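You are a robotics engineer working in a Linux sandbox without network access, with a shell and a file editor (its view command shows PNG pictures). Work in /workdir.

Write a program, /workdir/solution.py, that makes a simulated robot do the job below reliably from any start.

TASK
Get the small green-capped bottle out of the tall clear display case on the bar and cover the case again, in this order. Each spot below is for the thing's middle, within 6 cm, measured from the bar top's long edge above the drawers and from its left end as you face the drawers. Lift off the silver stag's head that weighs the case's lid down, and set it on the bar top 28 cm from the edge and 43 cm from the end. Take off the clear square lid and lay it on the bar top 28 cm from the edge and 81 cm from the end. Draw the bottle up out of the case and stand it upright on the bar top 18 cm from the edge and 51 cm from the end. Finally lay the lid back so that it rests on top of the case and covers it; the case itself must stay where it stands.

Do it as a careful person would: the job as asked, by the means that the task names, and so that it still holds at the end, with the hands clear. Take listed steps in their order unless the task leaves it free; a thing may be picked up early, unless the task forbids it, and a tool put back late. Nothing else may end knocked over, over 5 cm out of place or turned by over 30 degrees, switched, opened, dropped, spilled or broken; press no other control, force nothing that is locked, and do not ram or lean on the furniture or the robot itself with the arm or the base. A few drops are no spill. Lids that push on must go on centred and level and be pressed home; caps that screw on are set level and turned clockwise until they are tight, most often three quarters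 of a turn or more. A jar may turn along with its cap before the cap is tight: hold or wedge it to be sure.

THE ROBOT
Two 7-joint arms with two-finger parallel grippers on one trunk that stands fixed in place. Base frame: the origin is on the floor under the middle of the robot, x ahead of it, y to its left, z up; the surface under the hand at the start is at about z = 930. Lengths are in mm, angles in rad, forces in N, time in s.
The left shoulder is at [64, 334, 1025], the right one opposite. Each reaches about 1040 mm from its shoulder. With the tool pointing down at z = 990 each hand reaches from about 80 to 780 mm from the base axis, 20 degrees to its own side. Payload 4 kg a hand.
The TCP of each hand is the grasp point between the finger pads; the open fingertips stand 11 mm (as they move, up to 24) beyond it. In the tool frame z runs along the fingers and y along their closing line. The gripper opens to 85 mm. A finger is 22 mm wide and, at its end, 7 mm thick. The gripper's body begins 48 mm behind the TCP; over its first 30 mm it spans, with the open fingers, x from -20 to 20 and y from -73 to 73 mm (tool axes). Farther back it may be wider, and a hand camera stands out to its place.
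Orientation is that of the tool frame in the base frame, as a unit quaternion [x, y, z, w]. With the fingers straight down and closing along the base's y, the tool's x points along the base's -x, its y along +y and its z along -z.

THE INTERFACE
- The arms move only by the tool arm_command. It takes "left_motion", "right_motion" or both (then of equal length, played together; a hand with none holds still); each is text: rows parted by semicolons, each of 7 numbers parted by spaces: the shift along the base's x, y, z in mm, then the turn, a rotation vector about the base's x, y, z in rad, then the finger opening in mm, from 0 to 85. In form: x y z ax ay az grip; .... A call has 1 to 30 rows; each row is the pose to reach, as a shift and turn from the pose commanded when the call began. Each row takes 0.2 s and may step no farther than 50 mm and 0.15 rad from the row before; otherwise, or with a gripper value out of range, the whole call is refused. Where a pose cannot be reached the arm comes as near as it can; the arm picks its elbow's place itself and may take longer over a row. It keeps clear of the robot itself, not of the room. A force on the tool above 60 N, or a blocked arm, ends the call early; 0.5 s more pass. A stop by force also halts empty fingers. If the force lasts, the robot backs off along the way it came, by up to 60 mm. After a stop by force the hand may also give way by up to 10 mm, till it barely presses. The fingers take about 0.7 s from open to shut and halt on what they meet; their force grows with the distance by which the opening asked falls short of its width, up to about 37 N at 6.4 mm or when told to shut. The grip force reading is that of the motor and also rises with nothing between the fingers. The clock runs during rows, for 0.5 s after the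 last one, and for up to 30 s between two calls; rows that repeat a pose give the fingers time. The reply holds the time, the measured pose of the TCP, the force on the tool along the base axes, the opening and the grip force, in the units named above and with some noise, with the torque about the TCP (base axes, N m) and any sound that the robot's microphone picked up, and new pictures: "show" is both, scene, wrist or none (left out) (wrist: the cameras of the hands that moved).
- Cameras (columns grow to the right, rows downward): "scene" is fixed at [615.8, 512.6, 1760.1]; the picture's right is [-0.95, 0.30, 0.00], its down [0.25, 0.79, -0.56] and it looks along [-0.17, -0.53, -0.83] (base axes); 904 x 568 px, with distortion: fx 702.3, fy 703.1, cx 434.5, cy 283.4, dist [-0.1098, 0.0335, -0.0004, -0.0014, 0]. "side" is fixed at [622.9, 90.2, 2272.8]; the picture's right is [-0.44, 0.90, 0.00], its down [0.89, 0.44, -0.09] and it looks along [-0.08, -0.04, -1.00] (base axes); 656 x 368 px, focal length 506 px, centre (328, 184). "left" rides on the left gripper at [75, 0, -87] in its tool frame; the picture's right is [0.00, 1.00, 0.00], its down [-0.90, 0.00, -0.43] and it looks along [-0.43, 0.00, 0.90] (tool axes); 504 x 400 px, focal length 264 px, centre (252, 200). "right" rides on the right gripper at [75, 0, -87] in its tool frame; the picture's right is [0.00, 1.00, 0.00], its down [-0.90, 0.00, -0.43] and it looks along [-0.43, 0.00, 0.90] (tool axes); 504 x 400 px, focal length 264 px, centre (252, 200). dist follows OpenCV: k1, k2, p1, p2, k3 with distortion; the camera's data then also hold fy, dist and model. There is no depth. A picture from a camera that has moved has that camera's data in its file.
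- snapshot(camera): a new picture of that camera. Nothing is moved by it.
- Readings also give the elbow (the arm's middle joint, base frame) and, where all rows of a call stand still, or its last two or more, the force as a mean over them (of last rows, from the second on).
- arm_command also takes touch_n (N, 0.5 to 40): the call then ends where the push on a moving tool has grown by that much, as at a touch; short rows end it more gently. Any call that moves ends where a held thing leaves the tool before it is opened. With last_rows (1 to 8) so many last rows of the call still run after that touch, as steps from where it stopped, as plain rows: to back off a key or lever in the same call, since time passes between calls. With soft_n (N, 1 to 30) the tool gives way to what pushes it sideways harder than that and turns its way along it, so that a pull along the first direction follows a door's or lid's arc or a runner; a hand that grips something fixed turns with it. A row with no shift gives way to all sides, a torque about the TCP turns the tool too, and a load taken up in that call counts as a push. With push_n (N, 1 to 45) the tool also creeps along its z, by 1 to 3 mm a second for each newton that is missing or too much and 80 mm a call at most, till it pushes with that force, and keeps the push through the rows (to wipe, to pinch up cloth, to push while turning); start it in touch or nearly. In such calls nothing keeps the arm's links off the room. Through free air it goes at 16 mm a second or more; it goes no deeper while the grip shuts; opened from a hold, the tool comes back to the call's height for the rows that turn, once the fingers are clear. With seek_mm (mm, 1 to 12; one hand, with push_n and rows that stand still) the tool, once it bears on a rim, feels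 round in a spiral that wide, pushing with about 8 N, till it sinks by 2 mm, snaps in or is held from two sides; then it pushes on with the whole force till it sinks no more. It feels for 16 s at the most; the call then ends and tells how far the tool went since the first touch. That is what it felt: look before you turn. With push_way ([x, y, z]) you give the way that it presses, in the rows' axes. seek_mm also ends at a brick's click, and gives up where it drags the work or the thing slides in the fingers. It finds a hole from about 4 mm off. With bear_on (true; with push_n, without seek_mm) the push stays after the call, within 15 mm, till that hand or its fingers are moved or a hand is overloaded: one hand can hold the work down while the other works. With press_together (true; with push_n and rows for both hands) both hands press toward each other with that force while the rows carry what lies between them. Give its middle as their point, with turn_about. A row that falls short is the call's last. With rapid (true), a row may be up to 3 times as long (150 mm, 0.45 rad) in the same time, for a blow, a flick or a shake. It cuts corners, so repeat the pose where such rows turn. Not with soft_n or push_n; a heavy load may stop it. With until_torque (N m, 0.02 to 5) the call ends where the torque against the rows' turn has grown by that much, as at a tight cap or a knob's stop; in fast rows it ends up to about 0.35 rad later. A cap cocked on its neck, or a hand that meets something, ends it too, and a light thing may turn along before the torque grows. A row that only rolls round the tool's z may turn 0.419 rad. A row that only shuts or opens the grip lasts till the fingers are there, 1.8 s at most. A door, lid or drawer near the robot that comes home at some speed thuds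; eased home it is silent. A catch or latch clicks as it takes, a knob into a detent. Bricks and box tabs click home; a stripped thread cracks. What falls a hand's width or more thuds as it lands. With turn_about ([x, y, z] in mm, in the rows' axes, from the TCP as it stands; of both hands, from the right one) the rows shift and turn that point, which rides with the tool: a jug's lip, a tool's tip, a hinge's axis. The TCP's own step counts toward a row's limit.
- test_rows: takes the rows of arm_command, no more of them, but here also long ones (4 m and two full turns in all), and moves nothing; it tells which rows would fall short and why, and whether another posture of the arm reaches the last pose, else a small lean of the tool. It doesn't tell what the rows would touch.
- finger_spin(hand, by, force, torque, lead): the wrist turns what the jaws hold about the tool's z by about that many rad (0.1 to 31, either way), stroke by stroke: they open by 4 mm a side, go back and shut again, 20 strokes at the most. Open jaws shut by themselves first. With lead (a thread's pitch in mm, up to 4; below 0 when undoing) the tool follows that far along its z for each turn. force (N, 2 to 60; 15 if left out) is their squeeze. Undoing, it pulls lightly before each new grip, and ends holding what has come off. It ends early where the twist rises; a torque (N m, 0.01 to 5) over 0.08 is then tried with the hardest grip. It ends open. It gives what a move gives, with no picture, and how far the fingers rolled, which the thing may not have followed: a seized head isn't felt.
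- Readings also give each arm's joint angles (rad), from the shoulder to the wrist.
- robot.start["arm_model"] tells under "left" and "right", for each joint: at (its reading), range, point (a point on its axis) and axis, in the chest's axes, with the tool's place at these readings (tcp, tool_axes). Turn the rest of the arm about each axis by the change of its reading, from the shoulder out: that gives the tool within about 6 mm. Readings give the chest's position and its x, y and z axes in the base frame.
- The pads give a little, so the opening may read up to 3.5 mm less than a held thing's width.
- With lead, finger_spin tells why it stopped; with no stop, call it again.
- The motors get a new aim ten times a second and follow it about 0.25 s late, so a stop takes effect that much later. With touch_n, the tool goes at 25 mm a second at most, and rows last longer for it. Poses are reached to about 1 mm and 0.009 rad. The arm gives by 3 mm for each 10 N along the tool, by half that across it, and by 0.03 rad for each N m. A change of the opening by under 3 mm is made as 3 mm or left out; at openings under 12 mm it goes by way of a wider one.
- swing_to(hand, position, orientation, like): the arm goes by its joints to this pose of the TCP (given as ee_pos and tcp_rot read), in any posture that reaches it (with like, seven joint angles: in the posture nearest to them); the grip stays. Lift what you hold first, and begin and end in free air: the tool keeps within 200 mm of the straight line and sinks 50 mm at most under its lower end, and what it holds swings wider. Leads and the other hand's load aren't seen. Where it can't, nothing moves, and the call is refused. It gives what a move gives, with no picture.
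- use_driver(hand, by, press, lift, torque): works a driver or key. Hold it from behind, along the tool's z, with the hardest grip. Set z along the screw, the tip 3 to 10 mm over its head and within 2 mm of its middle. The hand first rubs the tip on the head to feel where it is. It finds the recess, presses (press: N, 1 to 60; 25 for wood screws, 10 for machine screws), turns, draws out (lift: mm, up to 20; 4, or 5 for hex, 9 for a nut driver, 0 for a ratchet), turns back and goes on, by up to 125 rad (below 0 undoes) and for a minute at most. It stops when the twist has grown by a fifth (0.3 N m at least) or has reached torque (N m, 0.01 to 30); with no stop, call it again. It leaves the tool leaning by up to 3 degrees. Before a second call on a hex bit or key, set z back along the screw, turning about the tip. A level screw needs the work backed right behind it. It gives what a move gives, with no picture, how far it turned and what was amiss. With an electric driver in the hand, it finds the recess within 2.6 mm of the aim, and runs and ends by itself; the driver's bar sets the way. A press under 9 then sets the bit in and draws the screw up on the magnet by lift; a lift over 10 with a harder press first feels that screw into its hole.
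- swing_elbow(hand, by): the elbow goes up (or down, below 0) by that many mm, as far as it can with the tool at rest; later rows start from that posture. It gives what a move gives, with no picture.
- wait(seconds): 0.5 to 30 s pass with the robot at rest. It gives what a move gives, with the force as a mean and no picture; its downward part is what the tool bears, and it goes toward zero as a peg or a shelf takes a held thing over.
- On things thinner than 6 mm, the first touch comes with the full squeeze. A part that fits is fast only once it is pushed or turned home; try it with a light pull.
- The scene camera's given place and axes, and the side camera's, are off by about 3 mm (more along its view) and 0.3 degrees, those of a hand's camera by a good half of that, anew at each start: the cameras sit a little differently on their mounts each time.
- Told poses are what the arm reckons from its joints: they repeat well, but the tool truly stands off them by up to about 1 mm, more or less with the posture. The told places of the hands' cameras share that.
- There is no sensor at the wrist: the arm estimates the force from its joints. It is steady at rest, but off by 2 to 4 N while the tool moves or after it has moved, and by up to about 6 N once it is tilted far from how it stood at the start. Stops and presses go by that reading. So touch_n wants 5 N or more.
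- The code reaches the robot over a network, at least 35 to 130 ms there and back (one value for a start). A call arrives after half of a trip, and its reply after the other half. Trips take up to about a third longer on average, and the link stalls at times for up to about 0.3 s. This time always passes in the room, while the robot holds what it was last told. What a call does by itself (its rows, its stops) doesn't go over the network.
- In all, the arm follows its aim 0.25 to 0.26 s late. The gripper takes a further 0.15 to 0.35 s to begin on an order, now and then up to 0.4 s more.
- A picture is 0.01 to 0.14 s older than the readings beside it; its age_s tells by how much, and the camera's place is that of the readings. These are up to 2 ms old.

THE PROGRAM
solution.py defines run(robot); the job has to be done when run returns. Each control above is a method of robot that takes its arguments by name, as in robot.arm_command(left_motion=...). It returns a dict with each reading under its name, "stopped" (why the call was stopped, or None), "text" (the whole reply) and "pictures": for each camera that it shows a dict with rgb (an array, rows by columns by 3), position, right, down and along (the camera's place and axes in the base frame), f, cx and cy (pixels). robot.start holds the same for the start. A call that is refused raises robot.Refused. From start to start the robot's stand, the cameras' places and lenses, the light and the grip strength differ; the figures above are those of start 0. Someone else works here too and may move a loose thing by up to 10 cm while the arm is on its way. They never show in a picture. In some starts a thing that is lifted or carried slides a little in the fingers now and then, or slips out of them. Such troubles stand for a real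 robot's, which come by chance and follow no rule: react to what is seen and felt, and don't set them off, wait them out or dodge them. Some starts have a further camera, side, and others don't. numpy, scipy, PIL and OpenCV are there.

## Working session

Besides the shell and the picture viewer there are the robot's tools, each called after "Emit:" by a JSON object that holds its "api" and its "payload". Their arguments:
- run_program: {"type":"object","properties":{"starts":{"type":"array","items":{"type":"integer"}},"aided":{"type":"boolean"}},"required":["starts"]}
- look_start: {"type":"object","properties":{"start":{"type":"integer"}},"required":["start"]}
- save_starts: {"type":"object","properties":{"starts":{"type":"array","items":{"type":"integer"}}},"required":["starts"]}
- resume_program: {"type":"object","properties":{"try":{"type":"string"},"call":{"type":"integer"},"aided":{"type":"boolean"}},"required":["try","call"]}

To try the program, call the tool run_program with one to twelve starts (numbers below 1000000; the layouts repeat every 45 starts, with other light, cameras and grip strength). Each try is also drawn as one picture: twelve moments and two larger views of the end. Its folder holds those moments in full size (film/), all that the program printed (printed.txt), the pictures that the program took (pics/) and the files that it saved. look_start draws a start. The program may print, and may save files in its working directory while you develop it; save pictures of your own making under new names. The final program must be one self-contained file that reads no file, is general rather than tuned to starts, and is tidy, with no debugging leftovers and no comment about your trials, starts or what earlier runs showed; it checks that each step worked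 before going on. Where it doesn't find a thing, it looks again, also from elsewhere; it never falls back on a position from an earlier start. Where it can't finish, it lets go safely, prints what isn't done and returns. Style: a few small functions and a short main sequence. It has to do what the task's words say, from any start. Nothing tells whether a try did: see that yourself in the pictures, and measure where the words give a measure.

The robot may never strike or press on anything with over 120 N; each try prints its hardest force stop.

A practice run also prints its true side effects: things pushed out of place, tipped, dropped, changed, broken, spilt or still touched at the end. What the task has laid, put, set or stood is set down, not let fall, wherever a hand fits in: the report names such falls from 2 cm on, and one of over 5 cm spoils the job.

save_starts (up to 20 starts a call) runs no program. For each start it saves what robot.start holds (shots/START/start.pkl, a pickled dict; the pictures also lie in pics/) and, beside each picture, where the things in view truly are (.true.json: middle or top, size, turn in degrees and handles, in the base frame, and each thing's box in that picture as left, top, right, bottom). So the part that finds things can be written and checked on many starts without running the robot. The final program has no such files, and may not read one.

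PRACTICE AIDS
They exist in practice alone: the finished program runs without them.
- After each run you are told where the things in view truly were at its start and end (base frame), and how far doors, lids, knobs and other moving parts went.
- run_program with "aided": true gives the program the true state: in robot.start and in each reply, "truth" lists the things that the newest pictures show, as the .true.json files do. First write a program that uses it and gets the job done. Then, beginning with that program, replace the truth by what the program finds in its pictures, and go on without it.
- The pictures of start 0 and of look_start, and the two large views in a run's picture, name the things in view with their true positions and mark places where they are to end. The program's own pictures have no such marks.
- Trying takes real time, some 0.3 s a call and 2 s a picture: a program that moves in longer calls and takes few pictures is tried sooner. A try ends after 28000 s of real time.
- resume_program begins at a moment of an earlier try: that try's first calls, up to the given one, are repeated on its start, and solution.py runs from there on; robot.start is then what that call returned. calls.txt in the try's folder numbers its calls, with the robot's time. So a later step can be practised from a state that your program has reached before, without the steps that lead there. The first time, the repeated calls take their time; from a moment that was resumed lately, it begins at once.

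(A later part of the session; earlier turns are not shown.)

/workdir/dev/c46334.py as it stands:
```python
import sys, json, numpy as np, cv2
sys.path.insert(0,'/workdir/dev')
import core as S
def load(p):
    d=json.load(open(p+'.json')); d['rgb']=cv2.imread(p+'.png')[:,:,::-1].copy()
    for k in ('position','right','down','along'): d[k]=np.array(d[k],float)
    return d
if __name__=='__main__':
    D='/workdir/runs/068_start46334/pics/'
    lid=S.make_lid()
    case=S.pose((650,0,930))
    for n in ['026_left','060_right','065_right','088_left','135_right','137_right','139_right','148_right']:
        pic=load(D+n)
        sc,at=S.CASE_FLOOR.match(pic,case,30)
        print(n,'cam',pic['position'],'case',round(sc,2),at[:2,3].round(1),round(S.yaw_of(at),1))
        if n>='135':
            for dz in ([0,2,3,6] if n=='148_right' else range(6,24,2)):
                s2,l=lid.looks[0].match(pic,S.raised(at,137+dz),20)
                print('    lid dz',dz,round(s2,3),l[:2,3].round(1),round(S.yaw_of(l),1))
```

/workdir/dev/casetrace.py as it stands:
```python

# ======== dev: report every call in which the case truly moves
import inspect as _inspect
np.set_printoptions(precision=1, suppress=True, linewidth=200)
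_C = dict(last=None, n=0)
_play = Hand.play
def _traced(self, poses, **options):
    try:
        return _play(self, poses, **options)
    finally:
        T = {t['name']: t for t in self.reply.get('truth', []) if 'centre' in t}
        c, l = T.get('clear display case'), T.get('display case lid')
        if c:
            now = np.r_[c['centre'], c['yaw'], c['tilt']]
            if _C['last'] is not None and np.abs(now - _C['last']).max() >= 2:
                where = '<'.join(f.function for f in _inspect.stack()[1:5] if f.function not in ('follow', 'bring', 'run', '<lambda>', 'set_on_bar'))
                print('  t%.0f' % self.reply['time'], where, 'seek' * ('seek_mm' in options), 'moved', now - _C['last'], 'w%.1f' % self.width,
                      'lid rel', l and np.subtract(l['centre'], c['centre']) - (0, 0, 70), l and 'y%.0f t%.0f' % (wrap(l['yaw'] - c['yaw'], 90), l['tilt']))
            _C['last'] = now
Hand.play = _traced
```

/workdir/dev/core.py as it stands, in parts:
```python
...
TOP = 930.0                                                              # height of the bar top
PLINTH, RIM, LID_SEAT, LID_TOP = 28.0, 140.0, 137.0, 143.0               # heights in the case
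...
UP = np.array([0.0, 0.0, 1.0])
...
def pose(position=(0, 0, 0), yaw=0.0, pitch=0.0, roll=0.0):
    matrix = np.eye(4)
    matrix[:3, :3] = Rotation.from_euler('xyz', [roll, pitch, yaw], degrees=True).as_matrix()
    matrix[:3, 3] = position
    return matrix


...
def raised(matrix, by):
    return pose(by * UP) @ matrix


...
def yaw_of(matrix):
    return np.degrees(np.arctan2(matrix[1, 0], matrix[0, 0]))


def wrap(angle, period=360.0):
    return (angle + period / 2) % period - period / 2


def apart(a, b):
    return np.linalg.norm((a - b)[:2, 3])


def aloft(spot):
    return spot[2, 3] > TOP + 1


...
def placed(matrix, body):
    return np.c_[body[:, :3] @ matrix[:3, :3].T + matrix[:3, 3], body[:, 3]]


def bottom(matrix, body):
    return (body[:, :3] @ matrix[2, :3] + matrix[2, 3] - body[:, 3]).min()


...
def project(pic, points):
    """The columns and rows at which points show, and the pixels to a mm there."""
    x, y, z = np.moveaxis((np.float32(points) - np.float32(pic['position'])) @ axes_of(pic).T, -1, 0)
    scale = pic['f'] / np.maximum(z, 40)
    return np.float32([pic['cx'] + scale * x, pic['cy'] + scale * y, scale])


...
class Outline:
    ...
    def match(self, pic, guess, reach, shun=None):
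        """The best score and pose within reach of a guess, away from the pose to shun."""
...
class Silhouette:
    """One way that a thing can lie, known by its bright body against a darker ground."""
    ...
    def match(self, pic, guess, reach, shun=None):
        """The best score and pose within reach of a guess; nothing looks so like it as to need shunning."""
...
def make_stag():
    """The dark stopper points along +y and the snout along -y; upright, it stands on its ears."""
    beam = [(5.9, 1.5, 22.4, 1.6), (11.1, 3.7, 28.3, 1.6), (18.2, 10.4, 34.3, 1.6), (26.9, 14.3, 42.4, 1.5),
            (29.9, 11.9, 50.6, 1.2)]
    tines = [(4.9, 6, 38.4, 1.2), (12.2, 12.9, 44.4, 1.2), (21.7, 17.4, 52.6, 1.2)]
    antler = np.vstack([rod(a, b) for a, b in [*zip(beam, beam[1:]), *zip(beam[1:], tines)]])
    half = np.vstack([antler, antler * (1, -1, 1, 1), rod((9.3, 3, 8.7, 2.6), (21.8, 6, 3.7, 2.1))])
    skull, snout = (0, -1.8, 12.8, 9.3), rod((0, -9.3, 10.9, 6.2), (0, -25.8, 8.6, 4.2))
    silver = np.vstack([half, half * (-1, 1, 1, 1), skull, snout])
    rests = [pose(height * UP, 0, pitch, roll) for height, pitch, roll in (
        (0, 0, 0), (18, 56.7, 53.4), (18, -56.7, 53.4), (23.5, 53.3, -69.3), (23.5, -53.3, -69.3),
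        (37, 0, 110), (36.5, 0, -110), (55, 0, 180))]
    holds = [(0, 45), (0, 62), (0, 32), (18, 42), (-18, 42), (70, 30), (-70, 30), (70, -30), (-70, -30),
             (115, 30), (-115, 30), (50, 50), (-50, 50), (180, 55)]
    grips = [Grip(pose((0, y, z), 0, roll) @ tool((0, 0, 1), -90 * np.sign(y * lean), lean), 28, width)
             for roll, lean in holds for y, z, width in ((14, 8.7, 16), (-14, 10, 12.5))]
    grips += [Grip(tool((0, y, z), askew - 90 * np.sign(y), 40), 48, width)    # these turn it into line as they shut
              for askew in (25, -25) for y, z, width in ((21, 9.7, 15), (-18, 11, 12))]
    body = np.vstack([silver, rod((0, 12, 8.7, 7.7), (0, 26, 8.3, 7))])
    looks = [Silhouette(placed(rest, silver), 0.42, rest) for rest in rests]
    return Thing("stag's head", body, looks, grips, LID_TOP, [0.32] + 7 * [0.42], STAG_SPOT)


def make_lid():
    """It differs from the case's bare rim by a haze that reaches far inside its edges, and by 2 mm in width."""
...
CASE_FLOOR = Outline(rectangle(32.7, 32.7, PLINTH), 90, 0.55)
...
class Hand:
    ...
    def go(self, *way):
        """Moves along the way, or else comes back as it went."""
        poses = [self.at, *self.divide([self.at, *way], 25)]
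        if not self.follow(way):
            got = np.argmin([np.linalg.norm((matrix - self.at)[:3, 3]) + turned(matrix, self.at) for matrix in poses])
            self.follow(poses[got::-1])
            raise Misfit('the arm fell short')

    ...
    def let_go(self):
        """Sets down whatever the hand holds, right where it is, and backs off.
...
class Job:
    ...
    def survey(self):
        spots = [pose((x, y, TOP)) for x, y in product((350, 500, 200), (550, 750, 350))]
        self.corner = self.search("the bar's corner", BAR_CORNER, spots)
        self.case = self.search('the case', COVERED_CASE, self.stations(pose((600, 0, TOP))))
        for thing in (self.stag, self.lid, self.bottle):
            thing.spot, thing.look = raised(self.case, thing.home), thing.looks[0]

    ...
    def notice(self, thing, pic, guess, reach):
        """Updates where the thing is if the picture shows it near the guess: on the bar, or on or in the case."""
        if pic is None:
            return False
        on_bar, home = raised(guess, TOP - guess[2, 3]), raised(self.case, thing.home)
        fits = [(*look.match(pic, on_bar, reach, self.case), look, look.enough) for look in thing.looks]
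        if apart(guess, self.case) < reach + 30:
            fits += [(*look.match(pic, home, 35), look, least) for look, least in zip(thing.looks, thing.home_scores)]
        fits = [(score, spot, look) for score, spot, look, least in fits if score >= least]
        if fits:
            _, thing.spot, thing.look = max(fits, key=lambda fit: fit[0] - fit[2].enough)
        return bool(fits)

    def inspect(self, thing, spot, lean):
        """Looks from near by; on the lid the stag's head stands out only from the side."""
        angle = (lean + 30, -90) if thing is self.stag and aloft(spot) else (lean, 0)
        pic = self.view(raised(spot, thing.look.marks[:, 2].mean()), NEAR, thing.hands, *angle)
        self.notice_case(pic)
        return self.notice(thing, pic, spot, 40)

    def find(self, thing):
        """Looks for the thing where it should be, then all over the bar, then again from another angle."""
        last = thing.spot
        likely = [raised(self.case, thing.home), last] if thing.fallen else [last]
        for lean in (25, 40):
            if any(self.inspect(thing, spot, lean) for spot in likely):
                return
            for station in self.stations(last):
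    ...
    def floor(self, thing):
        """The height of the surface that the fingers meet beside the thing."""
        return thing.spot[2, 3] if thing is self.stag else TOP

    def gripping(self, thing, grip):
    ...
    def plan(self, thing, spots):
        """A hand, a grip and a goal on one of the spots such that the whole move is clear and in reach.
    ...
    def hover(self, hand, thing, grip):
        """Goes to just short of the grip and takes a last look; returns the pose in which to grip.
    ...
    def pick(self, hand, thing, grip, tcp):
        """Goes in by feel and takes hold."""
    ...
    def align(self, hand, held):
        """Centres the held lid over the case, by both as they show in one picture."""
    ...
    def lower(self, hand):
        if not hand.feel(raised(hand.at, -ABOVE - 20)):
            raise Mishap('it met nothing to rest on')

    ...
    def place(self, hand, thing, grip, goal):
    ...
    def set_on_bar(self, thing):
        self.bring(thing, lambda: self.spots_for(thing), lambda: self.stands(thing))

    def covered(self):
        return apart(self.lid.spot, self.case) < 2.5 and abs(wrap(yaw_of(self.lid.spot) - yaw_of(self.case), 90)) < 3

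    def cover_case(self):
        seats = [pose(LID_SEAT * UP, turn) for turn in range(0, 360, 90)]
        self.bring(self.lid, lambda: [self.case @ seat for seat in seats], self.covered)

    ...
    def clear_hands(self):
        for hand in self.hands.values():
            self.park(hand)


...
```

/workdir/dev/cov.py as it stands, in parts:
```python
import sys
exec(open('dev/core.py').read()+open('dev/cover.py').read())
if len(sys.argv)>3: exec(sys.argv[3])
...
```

View /workdir/dev/v_071.png

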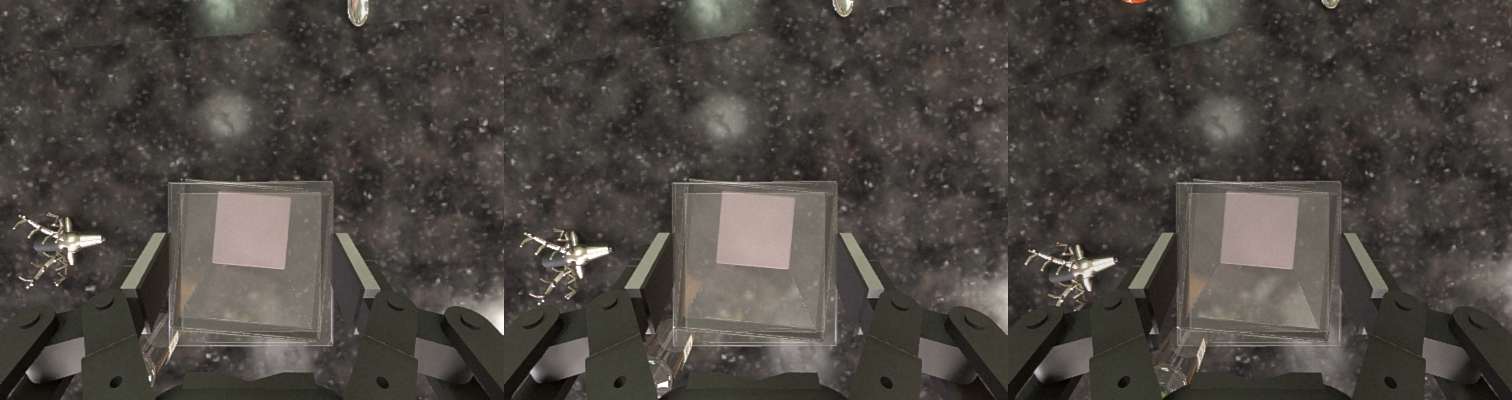

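```bash
cd /workdir; cat > dev/lidh.py <<'EOF'
import sys,glob,pickle,numpy as np
sys.path.insert(0,'/workdir/dev')
import core as S
from multiprocessing import Pool
look=S.make_lid().looks[0]
DZ=(0,1,2,3,4)
def one(f):
    try: data=pickle.load(open(f,'rb'))
    except Exception: return []
    rows=[]; prev={}
    for d in data:
        if not isinstance(d,dict) or 'truth' not in d or 'pic' not in d: continue
        T=d['truth']; lab=d.get('label','find lid')
        if not isinstance(T,dict) or 'clear display case' not in T or 'display case lid' not in T or 'align' in lab or 'place' in lab: continue
        c,l=T['clear display case'],T['display case lid']; pic=d['pic']
        if abs(c['centre'][2]-1000)>1 or c['tilt']>1: continue
        st=T.get('stag head pourer')
        if st and st['centre'][2]>1050: continue
        far=np.hypot(*(np.array(pic['position'][:2])-c['centre'][:2]))
        if far>60 or pic['along'][2]>-0.93: continue
        rel=np.subtract(l['centre'],c['centre'])-(0,0,70)
        kind='bare' if np.hypot(*rel[:2])>70 else 'seated' if abs(rel[2])<=0.5 else 'askew' if rel[2]<5 else None
        if kind is None: continue
        sc,case=S.CASE_FLOOR.match(pic,S.pose((*c['centre'][:2],930),c['yaw']),20)
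        if sc<0.55: continue
        r=[]
        for dz in DZ:
            s,at=look.match(pic,S.raised(case,137+dz),35)
            off=(at-case)[:2,3]
            r.append((s,np.hypot(*off),abs(S.wrap(S.yaw_of(at)-S.yaw_of(case),90)),np.hypot(*(off-rel[:2]))))
        rows.append((f,kind,'hover' if 'hover' in lab else 'view',pic['position'][2],np.hypot(*rel[:2]),abs(S.wrap(l['yaw']-c['yaw'],90)),np.array(r)))
    return rows
if __name__=='__main__':
    fs=sorted(glob.glob('/workdir/runs/*/data.pkl')+glob.glob('/workdir/runs/*/askew.pkl'))
    with Pool(4) as p: rows=sum(p.map(one,fs,1),[])
    pickle.dump(rows,open('/workdir/dev/lidh.pkl','wb'))
    print(len(fs),len(rows))
EOF
nproc; time OMP_NUM_THREADS=1 timeout 560 python dev/lidh.py
cat > dev/lidh2.py <<'EOF'
import pickle,numpy as np
np.set_printoptions(precision=2,suppress=True,linewidth=200)
rows=pickle.load(open('/workdir/dev/lidh.pkl','rb'))
for kind in ('seated','askew','bare'):
  for lab in ('view','hover'):
    R=[r for r in rows if r[1]==kind and r[2]==lab]
    if not R: continue
    A=np.array([r[6] for r in R]); print(kind,lab,len(R))
    for i in range(A.shape[1]):
        q=lambda v,ps:np.percentile(v,ps)
        print('   dz',i,'score',q(A[:,i,0],[0,5,50,100]),*(('off',q(A[:,i,1],[50,95,99,100]),'turn',q(A[:,i,2],[50,95,99,100]),'err',q(A[:,i,3],[50,95,100])) if kind!='bare' else ()))
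EOF
python dev/lidh2.py
```

```text
2
123 874
seated view 193
   dz 0 score [0.74 0.81 0.94 0.97] off [0.74 1.63 1.86 2.38] turn [0.48 1.45 1.72 1.78] err [0.71 1.5  2.34]
   dz 1 score [0.77 0.79 0.94 0.97] off [0.68 1.55 1.83 2.32] turn [0.48 1.34 1.77 1.92] err [0.65 1.36 2.16]
   dz 2 score [0.71 0.76 0.93 0.97] off [0.69 1.53 1.85 2.17] turn [0.46 1.24 1.61 1.99] err [0.6  1.36 2.09]
   dz 3 score [0.64 0.71 0.93 0.97] off [0.7  1.59 1.94 2.21] turn [0.39 1.24 1.71 2.03] err [0.62 1.44 2.65]
   dz 4 score [0.63 0.66 0.92 0.97] off [0.78 1.8  2.1  2.71] turn [0.35 1.34 1.97 2.76] err [0.66 1.81 2.73]
seated hover 55
   dz 0 score [0.72 0.81 0.89 0.94] off [1.12 2.11 2.25 2.27] turn [0.51 1.25 1.42 1.45] err [0.95 1.56 1.86]
   dz 1 score [0.7  0.77 0.87 0.94] off [1.18 2.26 2.42 2.51] turn [0.45 1.21 1.4  1.42] err [1.   1.82 2.11]
   dz 2 score [0.7  0.73 0.85 0.94] off [1.24 2.35 2.51 2.58] turn [0.49 1.23 1.33 1.35] err [1.   1.88 2.07]
   dz 3 score [0.69 0.7  0.82 0.93] off [1.19 2.5  2.63 2.65] turn [0.6  1.33 1.8  1.87] err [1.06 1.92 2.09]
   dz 4 score [0.67 0.69 0.78 0.91] off [1.45 2.5  2.61 2.63] turn [0.68 1.51 1.93 2.09] err [1.24 2.11 2.21]
askew view 72
   dz 0 score [0.74 0.84 0.9  0.95] off [2.37 7.07 8.89 9.  ] turn [ 1.09  5.21 10.26 10.29] err [0.8  3.57 4.75]
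   dz 1 score [0.78 0.84 0.91 0.95] off [2.63 7.14 8.82 8.97] turn [ 1.23  5.35 10.11 10.16] err [0.76 3.25 4.46]
   dz 2 score [0.79 0.85 0.92 0.95] off [ 2.72  7.93  9.6  10.26] turn [ 1.45  5.46 10.29 10.32] err [0.74 1.79 3.56]
   dz 3 score [0.79 0.85 0.92 0.96] off [ 2.77  7.91  9.46 10.01] turn [ 1.63  5.61 10.12 10.58] err [0.8  1.43 1.96]
   dz 4 score [0.78 0.85 0.93 0.96] off [ 2.86  7.83  9.52 10.25] turn [ 1.65  5.86 10.29 10.76] err [0.71 1.48 1.78]
askew hover 2
   dz 0 score [0.79 0.8  0.84 0.9 ] off [3.04 5.   5.17 5.22] turn [0.38 0.7  0.72 0.73] err [1.26 1.94 2.02]
   dz 1 score [0.84 0.85 0.86 0.88] off [3.29 4.94 5.09 5.12] turn [0.77 0.98 1.   1.  ] err [0.55 0.76 0.78]
   dz 2 score [0.85 0.85 0.87 0.88] off [3.38 5.   5.14 5.18] turn [0.93 1.07 1.08 1.08] err [0.56 0.72 0.74]
   dz 3 score [0.82 0.82 0.86 0.89] off [3.31 4.86 5.   5.03] turn [0.96 1.06 1.07 1.07] err [0.48 0.8  0.83]
   dz 4 score [0.77 0.78 0.84 0.9 ] off [3.29 4.81 4.95 4.98] turn [1.08 1.09 1.09 1.09] err [0.49 0.68 0.7 ]
bare view 401
   dz 0 score [0.35 0.38 0.44 0.72]
   dz 1 score [0.34 0.38 0.44 0.72]
   dz 2 score [0.33 0.39 0.44 0.73]
   dz 3 score [0.34 0.39 0.44 0.73]
   dz 4 score [0.33 0.39 0.44 0.73]
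bare hover 151
   dz 0 score [0.35 0.38 0.41 0.5 ]
   dz 1 score [0.35 0.38 0.41 0.48]
   dz 2 score [0.35 0.38 0.41 0.48]
   dz 3 score [0.36 0.38 0.42 0.48]
   dz 4 score [0.34 0.38 0.41 0.49]
real	3m55.944s
user	5m49.537s
sys	1m56.006s
```

```bash
cd /workdir; python - <<'EOF'
s = open('dev/core.py').read()
def swap(old, new):
    global s
    assert s.count(old) == 1, old
    s = s.replace(old, new)
swap('''            _, thing.spot, thing.look = max(fits, key=lambda fit: fit[0] - fit[2].enough)
        return bool(fits)
''', '''            _, thing.spot, thing.look = max(fits, key=lambda fit: fit[0] - fit[2].enough)
            if thing is self.lid and aloft(thing.spot):
                self.notice_seat(pic)
        return bool(fits)

    def notice_seat(self, pic):
        """Measures the lid as if it rode on the rim, whose edges can else pass for its own; in line, it has sunk in."""
        _, self.lid.spot = self.lid.look.match(pic, raised(self.lid.spot, RIM - LID_SEAT), 10)
        if self.covered():
            self.lid.spot = raised(self.lid.spot, LID_SEAT - RIM)

    def twisted(self):
        return abs(wrap(yaw_of(self.lid.spot) - yaw_of(self.case), 90)) > 3

    def covered(self):
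        return apart(self.lid.spot, self.case) < 2.5 and not self.twisted()
''')
swap('''    def covered(self):
        return apart(self.lid.spot, self.case) < 2.5 and abs(wrap(yaw_of(self.lid.spot) - yaw_of(self.case), 90)) < 3

''', '')
swap('''        """The height of the surface that the fingers meet beside the thing."""
        return thing.spot[2, 3] if thing is self.stag else TOP
''', '''        """The height that the fingertips keep above; below the rim they would pinch the case with a twisted lid."""
        return thing.spot[2, 3] if thing is self.stag or (thing is self.lid and self.twisted()) else TOP
''')
open('dev/core.py', 'w').write(s)
EOF
awk 'length>120' dev/core.py
cat > dev/askew3.py <<'EOF'

# ======== dev: lay the lid askew on purpose, then let the real step put it right
def run(robot):
    import random
    job = Job(robot); job.clear_hands(); job.survey()
    for t in (job.stag, job.lid, job.bottle): job.set_on_bar(t)
    rnd = random.Random(int(robot.start['left_ee_pos'][0] * 10))
    def seat(hand, held):
        job.align(hand, held)
        hand.go(pose(job.case[:3, 3] + (*off[:2], 0), off[2]) @ pose(-job.case[:3, 3]) @ hand.at)
        job.lower(hand)
    def state():
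        T = {t['name']: t for t in robot.snapshot(camera='right')['truth'] if 'centre' in t}
        c, l = T['clear display case'], T['display case lid']
        return 'case %s y%.0f lid rel %s y%.0f' % (np.array(c['centre'][:2]), c['yaw'], np.subtract(l['centre'], c['centre']) - (0, 0, 70), wrap(l['yaw'] - c['yaw'], 90))
    seats = [pose(LID_SEAT * UP, turn) for turn in range(0, 360, 90)]
    for r, turn in ((0, 5), (5, 0), (4, 4), (2, 10), (8, 7), (3, 25)):
        a = rnd.uniform(0, 6.28)
        off = (r * np.cos(a), r * np.sin(a), turn * rnd.choice((-1, 1)))
        job.seat = seat
        try:
            job.find(job.lid)
            hand, grip, goal = job.plan(job.lid, [job.case @ s for s in seats])
            job.pick(hand, job.lid, grip, job.hover(hand, job.lid, grip))
            job.place(hand, job.lid, grip, goal)
        except Mishap as m:
            print('mishap', m); hand.let_go()
        del job.seat
        before = state()
        job.cover_case()
        print(before, '->', state())
EOF
cat dev/core.py dev/casetrace.py dev/askew3.py > solution.py
```

```text
(no output)
```

Emit:
{"api": "run_program", "payload": {"starts": [0,2,46334,491889,3], "aided": true}}

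```text
start 0: the program crashed; ended at 270 s after 146 calls; force stops 0; side effects: stag pourer was dropped, not set down; picture: runs/072_start0/film.png
truly, at the start (base frame, mm): stag head pourer middle [652.0, 49.0, 1099.0], turned 0.0 degrees; bar top top [748.0, 50.0, 930.0], turned -90.0 degrees; display case lid middle [650.0, 50.0, 1070.0], turned 0.0 degrees; clear display case middle [650.0, 50.0, 1000.0], turned 0.0 degrees
truly, at the end (base frame, mm): stag head pourer middle [706.0, 87.0, 963.0], turned -17.0 degrees; bar top top [748.0, 50.0, 930.0], turned -90.0 degrees; display case lid middle [650.0, 47.0, 1070.0], turned -2.0 degrees; clear display case middle [651.0, 47.0, 1000.0], turned -3.0 degrees
truly, parts that move: top left bar cupboard drawer slides from 0 (shut) to 455 (open) mm: 0 at the start, 0 to 0 on the way, 0 at the end; gift box lid turns from 0 (shut) to 170 (open) degrees: -0 at the start, -0 to -0 on the way, -0 at the end; right bar cupboard drawer slides from 0 (shut) to 455 (open) mm: 0 at the start, 0 to 0 on the way, 0 at the end
  t57 go<convey<place  moved [ 1. -2.  0. -2.  0.] w6.0 lid rel [-1. -1.  0.] y0 t0
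stag's head: it slipped out of the fingers
Traceback (most recent call last):
  File "solution.py", line 849, in run
    for t in (job.stag, job.lid, job.bottle): job.set_on_bar(t)
                                              ~~~~~~~~~~~~~~^^^
  File "solution.py", line 785, in set_on_bar
    self.bring(thing, lambda: self.spots_for(thing), lambda: self.stands(thing))
    ~~~~~~~~~~^^^^^^^^^^^^^^^^^^^^^^^^^^^^^^^^^^^^^^^^^^^^^^^^^^^^^^^^^^^^^^^^^^
  File "solution.py", line 761, in bring
    self.find(thing)
    ~~~~~~~~~^^^^^^^
  File "solution.py", line 622, in find
    raise Unfinished(f'the {thing.name} was not found')
<run_path>.Unfinished: the stag's head was not found

start 2: the program ran to its end; ended at 569 s after 435 calls; force stops 0; side effects: none; picture: runs/072_start2/film.png
truly, at the start (base frame, mm): stag head pourer middle [602.0, -51.0, 1099.0], turned 0.0 degrees; bar top top [697.0, -50.0, 930.0], turned -90.0 degrees; display case lid middle [600.0, -50.0, 1070.0], turned 0.0 degrees; clear display case middle [600.0, -50.0, 1000.0], turned 0.0 degrees
truly, at the end (base frame, mm): stag head pourer middle [600.0, 129.0, 956.0], turned 1.0 degrees; bar top top [697.0, -50.0, 930.0], turned -90.0 degrees; display case lid middle [599.0, -57.0, 1070.0], turned 4.0 degrees; green-capped bottle middle [501.0, 51.0, 976.0], turned -90.0 degrees; clear display case middle [598.0, -57.0, 1000.0], turned 4.0 degrees; green bottle cap middle [501.0, 51.0, 1023.0], turned -90.0 degrees; ice cube middle [861.0, 3.0, 1020.0], turned -155.0 degrees; ice cube middle [881.0, 12.0, 1035.0], turned -52.0 degrees; ice cube middle [890.0, -7.0, 1019.0], turned -63.0 degrees; mixing glass middle [881.0, 13.0, 1005.0], turned -90.0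 degrees; julep strainer middle [929.0, -245.0, 941.0], turned -94.0 degrees; bar spoon middle [918.0, -186.0, 938.0], turned 174.0 degrees
truly, parts that move: right bar cupboard drawer slides from 0 (shut) to 455 (open) mm: 0 at the start, 0 to 0 on the way, 0 at the end; top left bar cupboard drawer slides from 0 (shut) to 455 (open) mm: 0 at the start, 0 to 0 on the way, 0 at the end; second left bar cupboard drawer slides from 0 (shut) to 455 (open) mm: 0 at the start, 0 to 0 on the way, 0 at the end; gift box lid turns from 0 (shut) to 170 (open) degrees: -0 at the start, -0 to -0 on the way, -0 at the end
case [600. -51.] y0 lid rel [0. 1. 3.] y5 -> case [600. -50.] y1 lid rel [0. 0. 0.] y-1
  t254 feel<lower<seat<place  moved [ 0. -2.  0.  1.  0.] w74.0 lid rel [4. 0. 3.] y-1 t1
case [600. -52.] y1 lid rel [3. 0. 2.] y-1 -> case [600. -52.] y0 lid rel [-1.  0.  0.] y0
case [600. -53.] y0 lid rel [-1.  3.  2.] y3 -> case [600. -52.] y0 lid rel [-1.  0.  0.] y-1
case [600. -53.] y-1 lid rel [2. 0. 3.] y9 -> case [600. -54.] y0 lid rel [0. 1. 0.] y0
case [600. -54.] y0 lid rel [-2. -7.  3.] y-7 -> case [599. -54.] y0 lid rel [-1.  1.  0.] y0
  t551 fingers<pick<cover_case  moved [-1. -3.  0.  3.  0.] w77.2 lid rel [1. 3. 3.] y24 t0
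case [599. -54.] y0 lid rel [-2.  1.  3.] y25 -> case [598. -57.] y4 lid rel [1. 0. 0.] y0

start 46334: the program ran to its end; ended at 562 s after 415 calls; force stops 0; side effects: none; picture: runs/072_start46334/film.png
truly, at the start (base frame, mm): stag head pourer middle [652.0, -1.0, 1099.0], turned 0.0 degrees; bar top top [747.0, 0.0, 930.0], turned -90.0 degrees; display case lid middle [650.0, 0.0, 1070.0], turned 0.0 degrees; clear display case middle [650.0, 0.0, 1000.0], turned 0.0 degrees
truly, at the end (base frame, mm): stag head pourer middle [649.0, 178.0, 956.0], turned -2.0 degrees; bar top top [747.0, 0.0, 930.0], turned -90.0 degrees; display case lid middle [646.0, -2.0, 1070.0], turned 4.0 degrees; green-capped bottle middle [550.0, 101.0, 976.0], turned -91.0 degrees; clear display case middle [647.0, -2.0, 1000.0], turned 4.0 degrees; green bottle cap middle [550.0, 101.0, 1023.0], turned -91.0 degrees; ice cube middle [931.0, 62.0, 1035.0], turned -52.0 degrees; mixing glass middle [931.0, 63.0, 1005.0], turned -90.0 degrees; julep strainer middle [979.0, -195.0, 941.0], turned -94.0 degrees
truly, parts that move: top left bar cupboard drawer slides from 0 (shut) to 455 (open) mm: 0 at the start, 0 to 0 on the way, 0 at the end; second left bar cupboard drawer slides from 0 (shut) to 455 (open) mm: 0 at the start, 0 to 0 on the way, 0 at the end; atomiser button slides from 0 (shut) to 4 (open) mm: -0 at the start, -0 to -0 on the way, -0 at the end; gift box lid turns from 0 (shut) to 170 (open) degrees: -0 at the start, -0 to -0 on the way, -0 at the end
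  t227 seat<place<cover_case seek moved [0. 0. 0. 2. 0.] w74.1 lid rel [-1.  0.  0.] y0 t0
case [650.   0.] y0 lid rel [ 0. -1.  3.] y-4 -> case [650.   0.] y2 lid rel [-1.  0.  0.] y0
case [650.  -1.] y2 lid rel [0. 5. 2.] y1 -> case [648.  -1.] y3 lid rel [0. 1. 0.] y0
case [648.  -1.] y3 lid rel [-1. -4.  3.] y5 -> case [648.  -1.] y3 lid rel [0. 1. 0.] y0
case [648.  -1.] y3 lid rel [2. 0. 3.] y9 -> case [647.  -1.] y4 lid rel [-1.  0.  0.] y0
case [647.  -1.] y4 lid rel [ 6. -4.  3.] y-6 -> case [647.  -1.] y4 lid rel [1. 0. 0.] y0
case [647.  -2.] y4 lid rel [-1.  4.  3.] y-24 -> case [647.  -2.] y4 lid rel [-1.  0.  0.] y0

start 491889: the program ran to its end; ended at 486 s after 392 calls; force stops 0; side effects: none; picture: runs/072_start491889/film.png
truly, at the start (base frame, mm): stag head pourer middle [602.0, -51.0, 1099.0], turned 0.0 degrees; bar top top [697.0, -50.0, 930.0], turned -90.0 degrees; display case lid middle [600.0, -50.0, 1070.0], turned 0.0 degrees; clear display case middle [600.0, -50.0, 1000.0], turned 0.0 degrees
truly, at the end (base frame, mm): stag head pourer middle [601.0, 126.0, 956.0], turned 2.0 degrees; bar top top [697.0, -50.0, 930.0], turned -90.0 degrees; display case lid middle [601.0, -46.0, 1070.0], turned -4.0 degrees; green-capped bottle middle [500.0, 51.0, 976.0], turned -90.0 degrees; clear display case middle [601.0, -46.0, 1000.0], turned -4.0 degrees; green bottle cap middle [500.0, 51.0, 1023.0], turned -90.0 degrees; ice cube middle [861.0, 3.0, 1020.0], turned -155.0 degrees; ice cube middle [881.0, 12.0, 1035.0], turned -52.0 degrees; ice cube middle [890.0, -7.0, 1019.0], turned -63.0 degrees; mixing glass middle [881.0, 13.0, 1005.0], turned -90.0 degrees; julep strainer middle [929.0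, -245.0, 941.0], turned -94.0 degrees
truly, parts that move: right bar cupboard drawer slides from 0 (shut) to 455 (open) mm: 0 at the start, 0 to 0 on the way, 0 at the end; top left bar cupboard drawer slides from 0 (shut) to 455 (open) mm: 0 at the start, 0 to 0 on the way, 0 at the end; second left bar cupboard drawer slides from 0 (shut) to 455 (open) mm: 0 at the start, 0 to 0 on the way, 0 at the end; gift box lid turns from 0 (shut) to 170 (open) degrees: -0 at the start, -0 to -0 on the way, -0 at the end
case [600. -50.] y0 lid rel [0. 0. 3.] y-4 -> case [600. -50.] y0 lid rel [1. 1. 0.] y0
case [600. -48.] y0 lid rel [5. 0. 2.] y0 -> case [600. -47.] y1 lid rel [0. 0. 0.] y-1
case [600. -48.] y1 lid rel [-3.  0.  3.] y4 -> case [600. -48.] y1 lid rel [-3.  0.  3.] y4
  t371 seat<place<cover_case seek moved [1. 2. 0. 0. 0.] w73.9 lid rel [1. 0. 0.] y-1 t0
case [600. -48.] y1 lid rel [2. 0. 3.] y-9 -> case [601. -46.] y1 lid rel [1. 0. 0.] y-1
case [602. -47.] y0 lid rel [1. 8. 3.] y7 -> case [602. -47.] y0 lid rel [0. 0. 0.] y0
  t467 feel<pick<cover_case  moved [-1.  2.  0. -3.  0.] w85.5 lid rel [2. 1. 3.] y-25 t0
case [602. -47.] y0 lid rel [2. 0. 3.] y-26 -> case [601. -46.] y-4 lid rel [0. 0. 0.] y0

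start 3: the program ran to its end; ended at 510 s after 425 calls; force stops 0; side effects: none; picture: runs/072_start3/film.png
truly, at the start (base frame, mm): stag head pourer middle [552.0, -1.0, 1099.0], turned 0.0 degrees; bar top top [647.0, 0.0, 930.0], turned -90.0 degrees; display case lid middle [550.0, 0.0, 1070.0], turned 0.0 degrees; clear display case middle [550.0, 0.0, 1000.0], turned 0.0 degrees
truly, at the end (base frame, mm): stag head pourer middle [548.0, 180.0, 956.0], turned -3.0 degrees; bar top top [647.0, 0.0, 930.0], turned -90.0 degrees; display case lid middle [547.0, 15.0, 1070.0], turned -7.0 degrees; green-capped bottle middle [448.0, 103.0, 976.0], turned -90.0 degrees; clear display case middle [548.0, 15.0, 1000.0], turned -7.0 degrees; green bottle cap middle [448.0, 103.0, 1023.0], turned -90.0 degrees; ice cube middle [811.0, 53.0, 1020.0], turned -155.0 degrees; ice cube middle [831.0, 62.0, 1035.0], turned -52.0 degrees; ice cube middle [840.0, 43.0, 1019.0], turned -63.0 degrees; mixing glass middle [831.0, 63.0, 1005.0], turned -90.0 degrees
truly, parts that move: gift box lid turns from 0 (shut) to 170 (open) degrees: -0 at the start, -0 to -0 on the way, -0 at the end
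  t120 go<convey<place  moved [0. 2. 0. 0. 0.] w10.4 lid rel [  -1. -200. -137.] y2 t0
bottle: it slipped out of the fingers
case [550.   2.] y0 lid rel [-1.  0.  3.] y-6 -> case [550.   2.] y0 lid rel [0. 0. 0.] y0
  t249 fingers<pick<cover_case  moved [0. 2. 0. 0. 0.] w74.0 lid rel [3. 1. 3.] y0 t1
case [550.   3.] y0 lid rel [3. 3. 3.] y0 -> case [549.   6.] y-1 lid rel [-1.  1.  0.] y0
  t294 fingers<pick<<module>  moved [0. 2. 0. 0. 0.] w74.0 lid rel [0. 0. 0.] y0 t0
case [549.   7.] y-1 lid rel [3. 0. 3.] y-3 -> case [549.   7.] y-1 lid rel [3. 0. 3.] y-3
case [549.   7.] y-1 lid rel [-1. -1.  3.] y-10 -> case [549.   7.] y-1 lid rel [0. 0. 0.] y0
case [549.   7.] y-1 lid rel [6. 5. 3.] y7 -> case [550.   8.] y0 lid rel [-1.  1.  0.] y0
  t425 fingers<pick<<module>  moved [0. 2. 0. 0. 0.] w74.0 lid rel [-1.  0.  0.] y0 t0
lid: the fingers did not get hold of it
lid: the fingers did not get hold of it
  t491 feel<pick<cover_case  moved [-1.  2.  0. -2.  0.] w85.6 lid rel [4. 0. 3.] y-23 t0
case [550.  10.] y0 lid rel [ 3. -2.  3.] y-25 -> case [548.  15.] y-7 lid rel [-1.  0.  0.] y0
```

```bash
cd /workdir; cp dev/core_v7.py solution.py; cat > dev/c072.py <<'EOF'
import sys, glob, numpy as np, cv2
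sys.path.insert(0,'/workdir/dev')
import core as S
from c46334 import load
np.set_printoptions(precision=1,suppress=True,linewidth=200)
stag=S.make_stag()
names=sorted(p[:-4] for p in glob.glob('/workdir/runs/072_start0/pics/*.png') if '000_' not in p)
ims=[]
for n in names[6:]:
    pic=load(n)
    u,v,s=S.project(pic,(706,87,955))
    if not (40<u<464 and 40<v<330): continue
    sc=[look.match(pic,S.pose((706,87,930)),30) for look in stag.looks]
    print(n.split('/')[-1],pic['position'],'uv %.0f %.0f'%(u,v),' '.join('%.2f'%s for s,_ in sc))
    r=int(75*s); im=cv2.getRectSubPix(np.ascontiguousarray(pic['rgb'][:,:,::-1]),(2*r,2*r),(float(u),float(v)))
    im=cv2.resize(im,(300,300),interpolation=cv2.INTER_CUBIC); cv2.putText(im,n.split('/')[-1],(3,15),0,0.5,(0,255,255)); ims.append(im)
ims=ims[:12]; ims+=[np.zeros_like(ims[0])]*(-len(ims)%4)
cv2.imwrite('/workdir/dev/v_072.png',np.vstack([np.hstack(ims[i:i+4]) for i in range(0,len(ims),4)]))
EOF
python dev/c072.py
```

```text
050_left [ 650.9  149.9 1280.4] uv 207 288 0.38 0.33 0.33 0.35 0.36 0.30 0.32 0.36
054_left [ 656.7  168.4 1163.9] uv 354 137 0.24 0.25 0.25 0.34 0.24 0.21 0.21 0.25
057_left [ 657.2  168.2 1269.5] uv 320 157 0.41 0.33 0.34 0.37 0.31 0.33 0.30 0.37
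061_left [ 765.9  265.3 1269.1] uv 401 248 0.28 0.31 0.35 0.39 0.37 0.35 0.29 0.31
065_left [ 679.1   65.1 1257.7] uv 234 243 0.37 0.41 0.33 0.36 0.35 0.29 0.28 0.32
085_left [ 678.9 -134.5 1258.7] uv 59 244 0.30 0.30 0.26 0.26 0.24 0.30 0.27 0.26
112_left [ 651.6  191.4 1237.2] uv 200 318 0.32 0.25 0.29 0.36 0.26 0.24 0.26 0.29
115_left [ 604.4  168.4 1143.9] uv 356 136 0.29 0.27 0.25 0.34 0.22 0.22 0.21 0.31
119_left [ 569.8  167.5 1258.6] uv 316 154 0.44 0.37 0.30 0.37 0.30 0.32 0.30 0.34
122_left [ 643.6   86.1 1223.9] uv 251 206 0.33 0.27 0.32 0.28 0.24 0.29 0.29 0.31
126_left [ 677.1  266.3 1259.3] uv 410 243 0.32 0.25 0.30 0.38 0.30 0.30 0.27 0.34
133_left [ 677.7   65.3 1259.6] uv 233 244 0.40 0.40 0.32 0.34 0.34 0.29 0.29 0.31
136_left [ 417.8  265.  1258.6] uv 381 55 0.36 0.31 0.43 0.42 0.36 0.33 0.33 0.33
140_left [ 420.3   64.8 1258.5] uv 235 53 0.31 0.36 0.31 0.29 0.26 0.29 0.31 0.28
165_left [ 420.6 -135.5 1258.4] uv 91 56 0.28 0.33 0.32 0.31 0.37 0.27 0.34 0.27
```

View /workdir/dev/v_072.png

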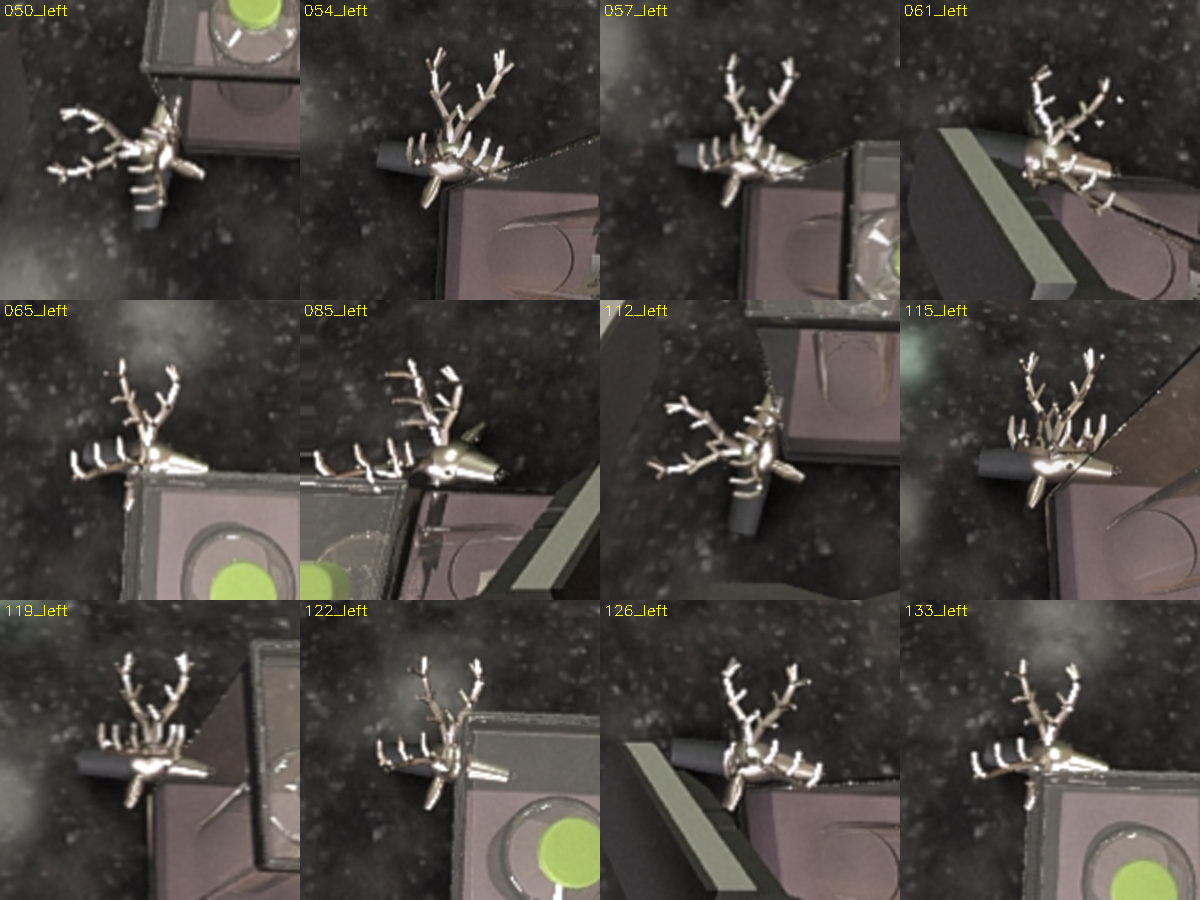

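```bash
cd /workdir; cat > dev/c072b.py <<'EOF'
import sys, glob, numpy as np, cv2, time
sys.path.insert(0,'/workdir/dev')
import core as S
from c46334 import load
np.set_printoptions(precision=1,suppress=True,linewidth=200)
stag=S.make_stag(); silver=stag.looks[0].marks
pics=[load('/workdir/runs/072_start0/pics/'+n) for n in ('054_left','057_left','065_left','115_left','050_left')]
res=[]
for pitch in (-65,-55,-45,-35,35,45,55,65):
    for roll in (-30,-15,0,15,30):
        r=S.pose((0,0,0),0,pitch,roll); r=S.raised(r,-S.bottom(r,stag.body))
        look=S.Silhouette(S.placed(r,silver),0.42,r)
        f=[look.match(p,S.pose((695,90,930)),30) for p in pics]
        res.append((np.mean([s for s,_ in f]),pitch,roll,r[2,3],[round(s,2) for s,_ in f],f[0][1][:2,3],S.yaw_of(f[0][1])))
for r in sorted(res,key=lambda r:-r[0])[:8]: print('%.2f'%r[0],r[1],r[2],'h%.1f'%r[3],r[4],r[5],'%.0f'%r[6])
EOF
time python dev/c072b.py; grep -h -c "stag's head: it slipped" runs/*/printed.txt | awk '{s+=($1>0)} END {print s, "runs with stag slips of", NR}'; cat dev/cov.py | head -50
```

```text
0.53 35 -15 h12.9 [0.53, 0.65, 0.52, 0.35, 0.6] [693.5  87.1] -19
0.50 35 -30 h14.4 [0.43, 0.64, 0.58, 0.26, 0.61] [692.8  84.1] -30
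0.48 35 0 h11.6 [0.34, 0.63, 0.52, 0.25, 0.65] [695.  90.] -9
0.47 45 -15 h16.1 [0.4, 0.59, 0.47, 0.32, 0.54] [692.1  87.8] -21
0.45 35 15 h10.4 [0.26, 0.56, 0.57, 0.27, 0.57] [695.   92.2] 3
0.44 45 -30 h17.4 [0.38, 0.56, 0.51, 0.23, 0.54] [691.3  85.5] -32
0.43 45 0 h14.9 [0.32, 0.56, 0.45, 0.23, 0.58] [693.5  90.7] -11
0.41 55 -15 h18.8 [0.34, 0.51, 0.47, 0.28, 0.45] [692.   89.3] -24
27 runs with stag slips of 218
import sys
exec(open('dev/core.py').read()+open('dev/cover.py').read())
if len(sys.argv)>3: exec(sys.argv[3])
for kind in sys.argv[1].split(','):
    for c in((650,0),(600,-50)): coverage(fake_job(*c),kind,int(sys.argv[2]),c[0],7)
real	0m25.260s
user	0m25.032s
sys	0m0.058s
```

```bash
cd /workdir; python - <<'EOF'
import pickle,numpy as np,sys
sys.path.insert(0,'dev'); import core as S
b=S.make_stag().body
for roll in (-20,-15,-10,0,10,15,20,25): 
    r=S.pose((0,0,0),0,35,roll); p=S.placed(r,b); low=p[:,2]-p[:,3]; o=np.argsort(low)
    print(roll,'h %.1f'%-low.min(),'stopper %.1f'%(low[b[:,1]>20].min()-low.min()),'snout %.1f'%(low[b[:,1]<-20].min()-low.min()))
rows=pickle.load(open('dev/lidh.pkl','rb'))
for kind in ('seated','askew'):
    R=[r for r in rows if r[1]==kind and r[2]=='view']
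    m=np.array([r[6][3,1]+0.65*r[6][3,2] for r in R]); t=np.array([r[4]+0.65*r[5] for r in R])
    if kind=='seated': print(kind,np.sort(m)[-12:].round(2))
    else: print(kind,[(round(a,1),round(b,1)) for a,b in sorted(zip(m,t))[:36]])
EOF
grep -n "" runs/072_start0/calls.txt | sed -n 28,44p
```

```text
-20 h 13.4 stopper 5.5 snout 21.5
-15 h 12.9 stopper 7.0 snout 19.8
-10 h 12.5 stopper 8.5 snout 18.0
0 h 11.6 stopper 11.2 snout 14.4
10 h 10.8 stopper 13.3 snout 9.8
15 h 10.4 stopper 14.2 snout 7.5
20 h 10.1 stopper 15.1 snout 5.3
25 h 9.8 stopper 16.0 snout 3.0
seated [2.03 2.04 2.07 2.09 2.12 2.16 2.25 2.32 2.4  2.49 2.54 2.59]
askew [(np.float64(1.6), np.float64(1.4)), (np.float64(2.1), np.float64(1.4)), (np.float64(2.2), np.float64(2.0)), (np.float64(2.4), np.float64(2.0)), (np.float64(2.4), np.float64(2.0)), (np.float64(2.4), np.float64(2.2)), (np.float64(2.6), np.float64(2.9)), (np.float64(2.9), np.float64(4.0)), (np.float64(3.2), np.float64(3.6)), (np.float64(3.2), np.float64(3.2)), (np.float64(3.3), np.float64(3.6)), (np.float64(3.3), np.float64(3.8)), (np.float64(3.3), np.float64(4.6)), (np.float64(3.4), np.float64(3.2)), (np.float64(3.4), np.float64(3.8)), (np.float64(3.5), np.float64(3.2)), (np.float64(3.5), np.float64(4.2)), (np.float64(3.6), np.float64(2.6)), (np.float64(3.6), np.float64(4.2)), (np.float64(3.6), np.float64(3.2)), (np.float64(3.6), np.float64(3.8)), (np.float64(3.6), np.float64(3.2)), (np.float64(3.7), np.float64(3.2)), (np.float64(3.7), np.float64(4.2)), (np.float64(3.7), np.float64(3.8)), (np.float64(3.8), np.float64(2.6)), (np.float64(3.8), np.float64(4.2)), (np.float64(3.8), np.float64(3.2)), (np.float64(3.9), np.float64(4.0)), (np.float64(3.9), np.float64(4.2)), (np.float64(3.9), np.float64(2.6)), (np.float64(4.0), np.float64(4.2)),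 (np.float64(4.0), np.float64(4.1)), (np.float64(4.1), np.float64(4.2)), (np.float64(4.2), np.float64(3.5)), (np.float64(4.2), np.float64(4.6))]
28:28 45.2 s arm_command
29:29 48.6 s arm_command
30:30 49.5 s arm_command
31:31 51.1 s arm_command
32:32 52.7 s arm_command
33:33 54.5 s arm_command
34:34 55.3 s arm_command
35:35 56.8 s arm_command
36:36 57.8 s arm_command
37:37 58.0 s test_rows
38:38 59.6 s arm_command
39:39 61.8 s arm_command
40:40 62.0 s snapshot
41:41 63.9 s test_rows
42:42 68.1 s arm_command
43:43 68.2 s snapshot
44:44 69.5 s test_rows
```

```bash
cd /workdir; python - <<'EOF'
s = open('dev/core.py').read()
def swap(old, new):
    global s
    assert s.count(old) == 1, old
    s = s.replace(old, new)
swap('''    def twisted(self):
        return abs(wrap(yaw_of(self.lid.spot) - yaw_of(self.case), 90)) > 3

    def covered(self):
        return apart(self.lid.spot, self.case) < 2.5 and not self.twisted()
''', '''    def twist(self):
        return abs(wrap(yaw_of(self.lid.spot) - yaw_of(self.case), 90))

    def covered(self):
        """Whether the lid's edges are in line with the case's all round."""
        return apart(self.lid.spot, self.case) + 37 * np.radians(self.twist()) < 2.8
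''')
swap("(thing is self.lid and self.twisted())", "(thing is self.lid and self.twist() > 3)")
swap('''        (37, 0, 110), (36.5, 0, -110), (55, 0, 180))]
''', '''        (37, 0, 110), (36.5, 0, -110), (55, 0, 180),
        (13, 35, -15), (13, -35, -15), (10, 35, 20), (10, -35, 20))]    # the last four lean on a wall of the case
''')
open('dev/core.py', 'w').write(s)
EOF
awk 'length>120' dev/core.py; cat dev/core.py dev/casetrace.py dev/trace.py > solution.py; python -c "import solution"
```

```text
(no output)
```

Emit:
{"api": "resume_program", "payload": {"try": "072_start0", "call": 39, "aided": true}}

```text
start 0: the program ran to its end; ended at 379 s after 185 calls; force stops 0; side effects: none; picture: runs/073_start0/film.png
truly, at the start (base frame, mm): stag head pourer middle [652.0, 49.0, 1099.0], turned 0.0 degrees; bar top top [748.0, 50.0, 930.0], turned -90.0 degrees; display case lid middle [650.0, 50.0, 1070.0], turned 0.0 degrees; clear display case middle [650.0, 50.0, 1000.0], turned 0.0 degrees
truly, at the end (base frame, mm): stag head pourer middle [660.0, 230.0, 956.0], turned 10.0 degrees; bar top top [748.0, 50.0, 930.0], turned -90.0 degrees; display case lid middle [653.0, 34.0, 1070.0], turned 74.0 degrees; green-capped bottle middle [550.0, 153.0, 976.0], turned -105.0 degrees; clear display case middle [653.0, 34.0, 1000.0], turned -16.0 degrees; green bottle cap middle [550.0, 153.0, 1023.0], turned -105.0 degrees
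truly, parts that move: top left bar cupboard drawer slides from 0 (shut) to 455 (open) mm: 0 at the start, 0 to 0 on the way, 0 at the end; second left bar cupboard drawer slides from 0 (shut) to 455 (open) mm: 0 at the start, 0 to 0 on the way, 0 at the end; right bar cupboard drawer slides from 0 (shut) to 455 (open) mm: 0 at the start, 0 to 0 on the way, 0 at the end; gift box lid turns from 0 (shut) to 170 (open) degrees: -0 at the start, -0 to -0 on the way, -0 at the end
stag's head: it is not where it was
  t136 feel<pick<g  moved [ 0. -2.  0. -1.  0.] w28.1 lid rel [-1.  1.  0.] y0 t0
stag's head: the fingers did not get hold of it
  t173 feel<pick<g  moved [ 0. -3.  0. -2.  0.] w28.1 lid rel [0. 1. 0.] y1 t0
  t176 fingers<pick<g  moved [ 0. -3.  0. -2.  0.] w6.0 lid rel [-1.  1.  0.] y0 t0
stag's head: the fingers did not get hold of it
  t202 feel<pick<g  moved [ 0. -2.  0. -2.  0.] w48.4 lid rel [-1.  1.  0.] y0 t0
  t210 fingers<pick<g  moved [ 2. -5.  0. -7.  0.] w14.4 lid rel [0. 1. 0.] y1 t0
  t250 fingers<pick<g  moved [1. 2. 0. 0. 0.] w74.0 lid rel [-1.  1.  0.] y0 t0
t=378 calls 185 tests 49 pics 25
```

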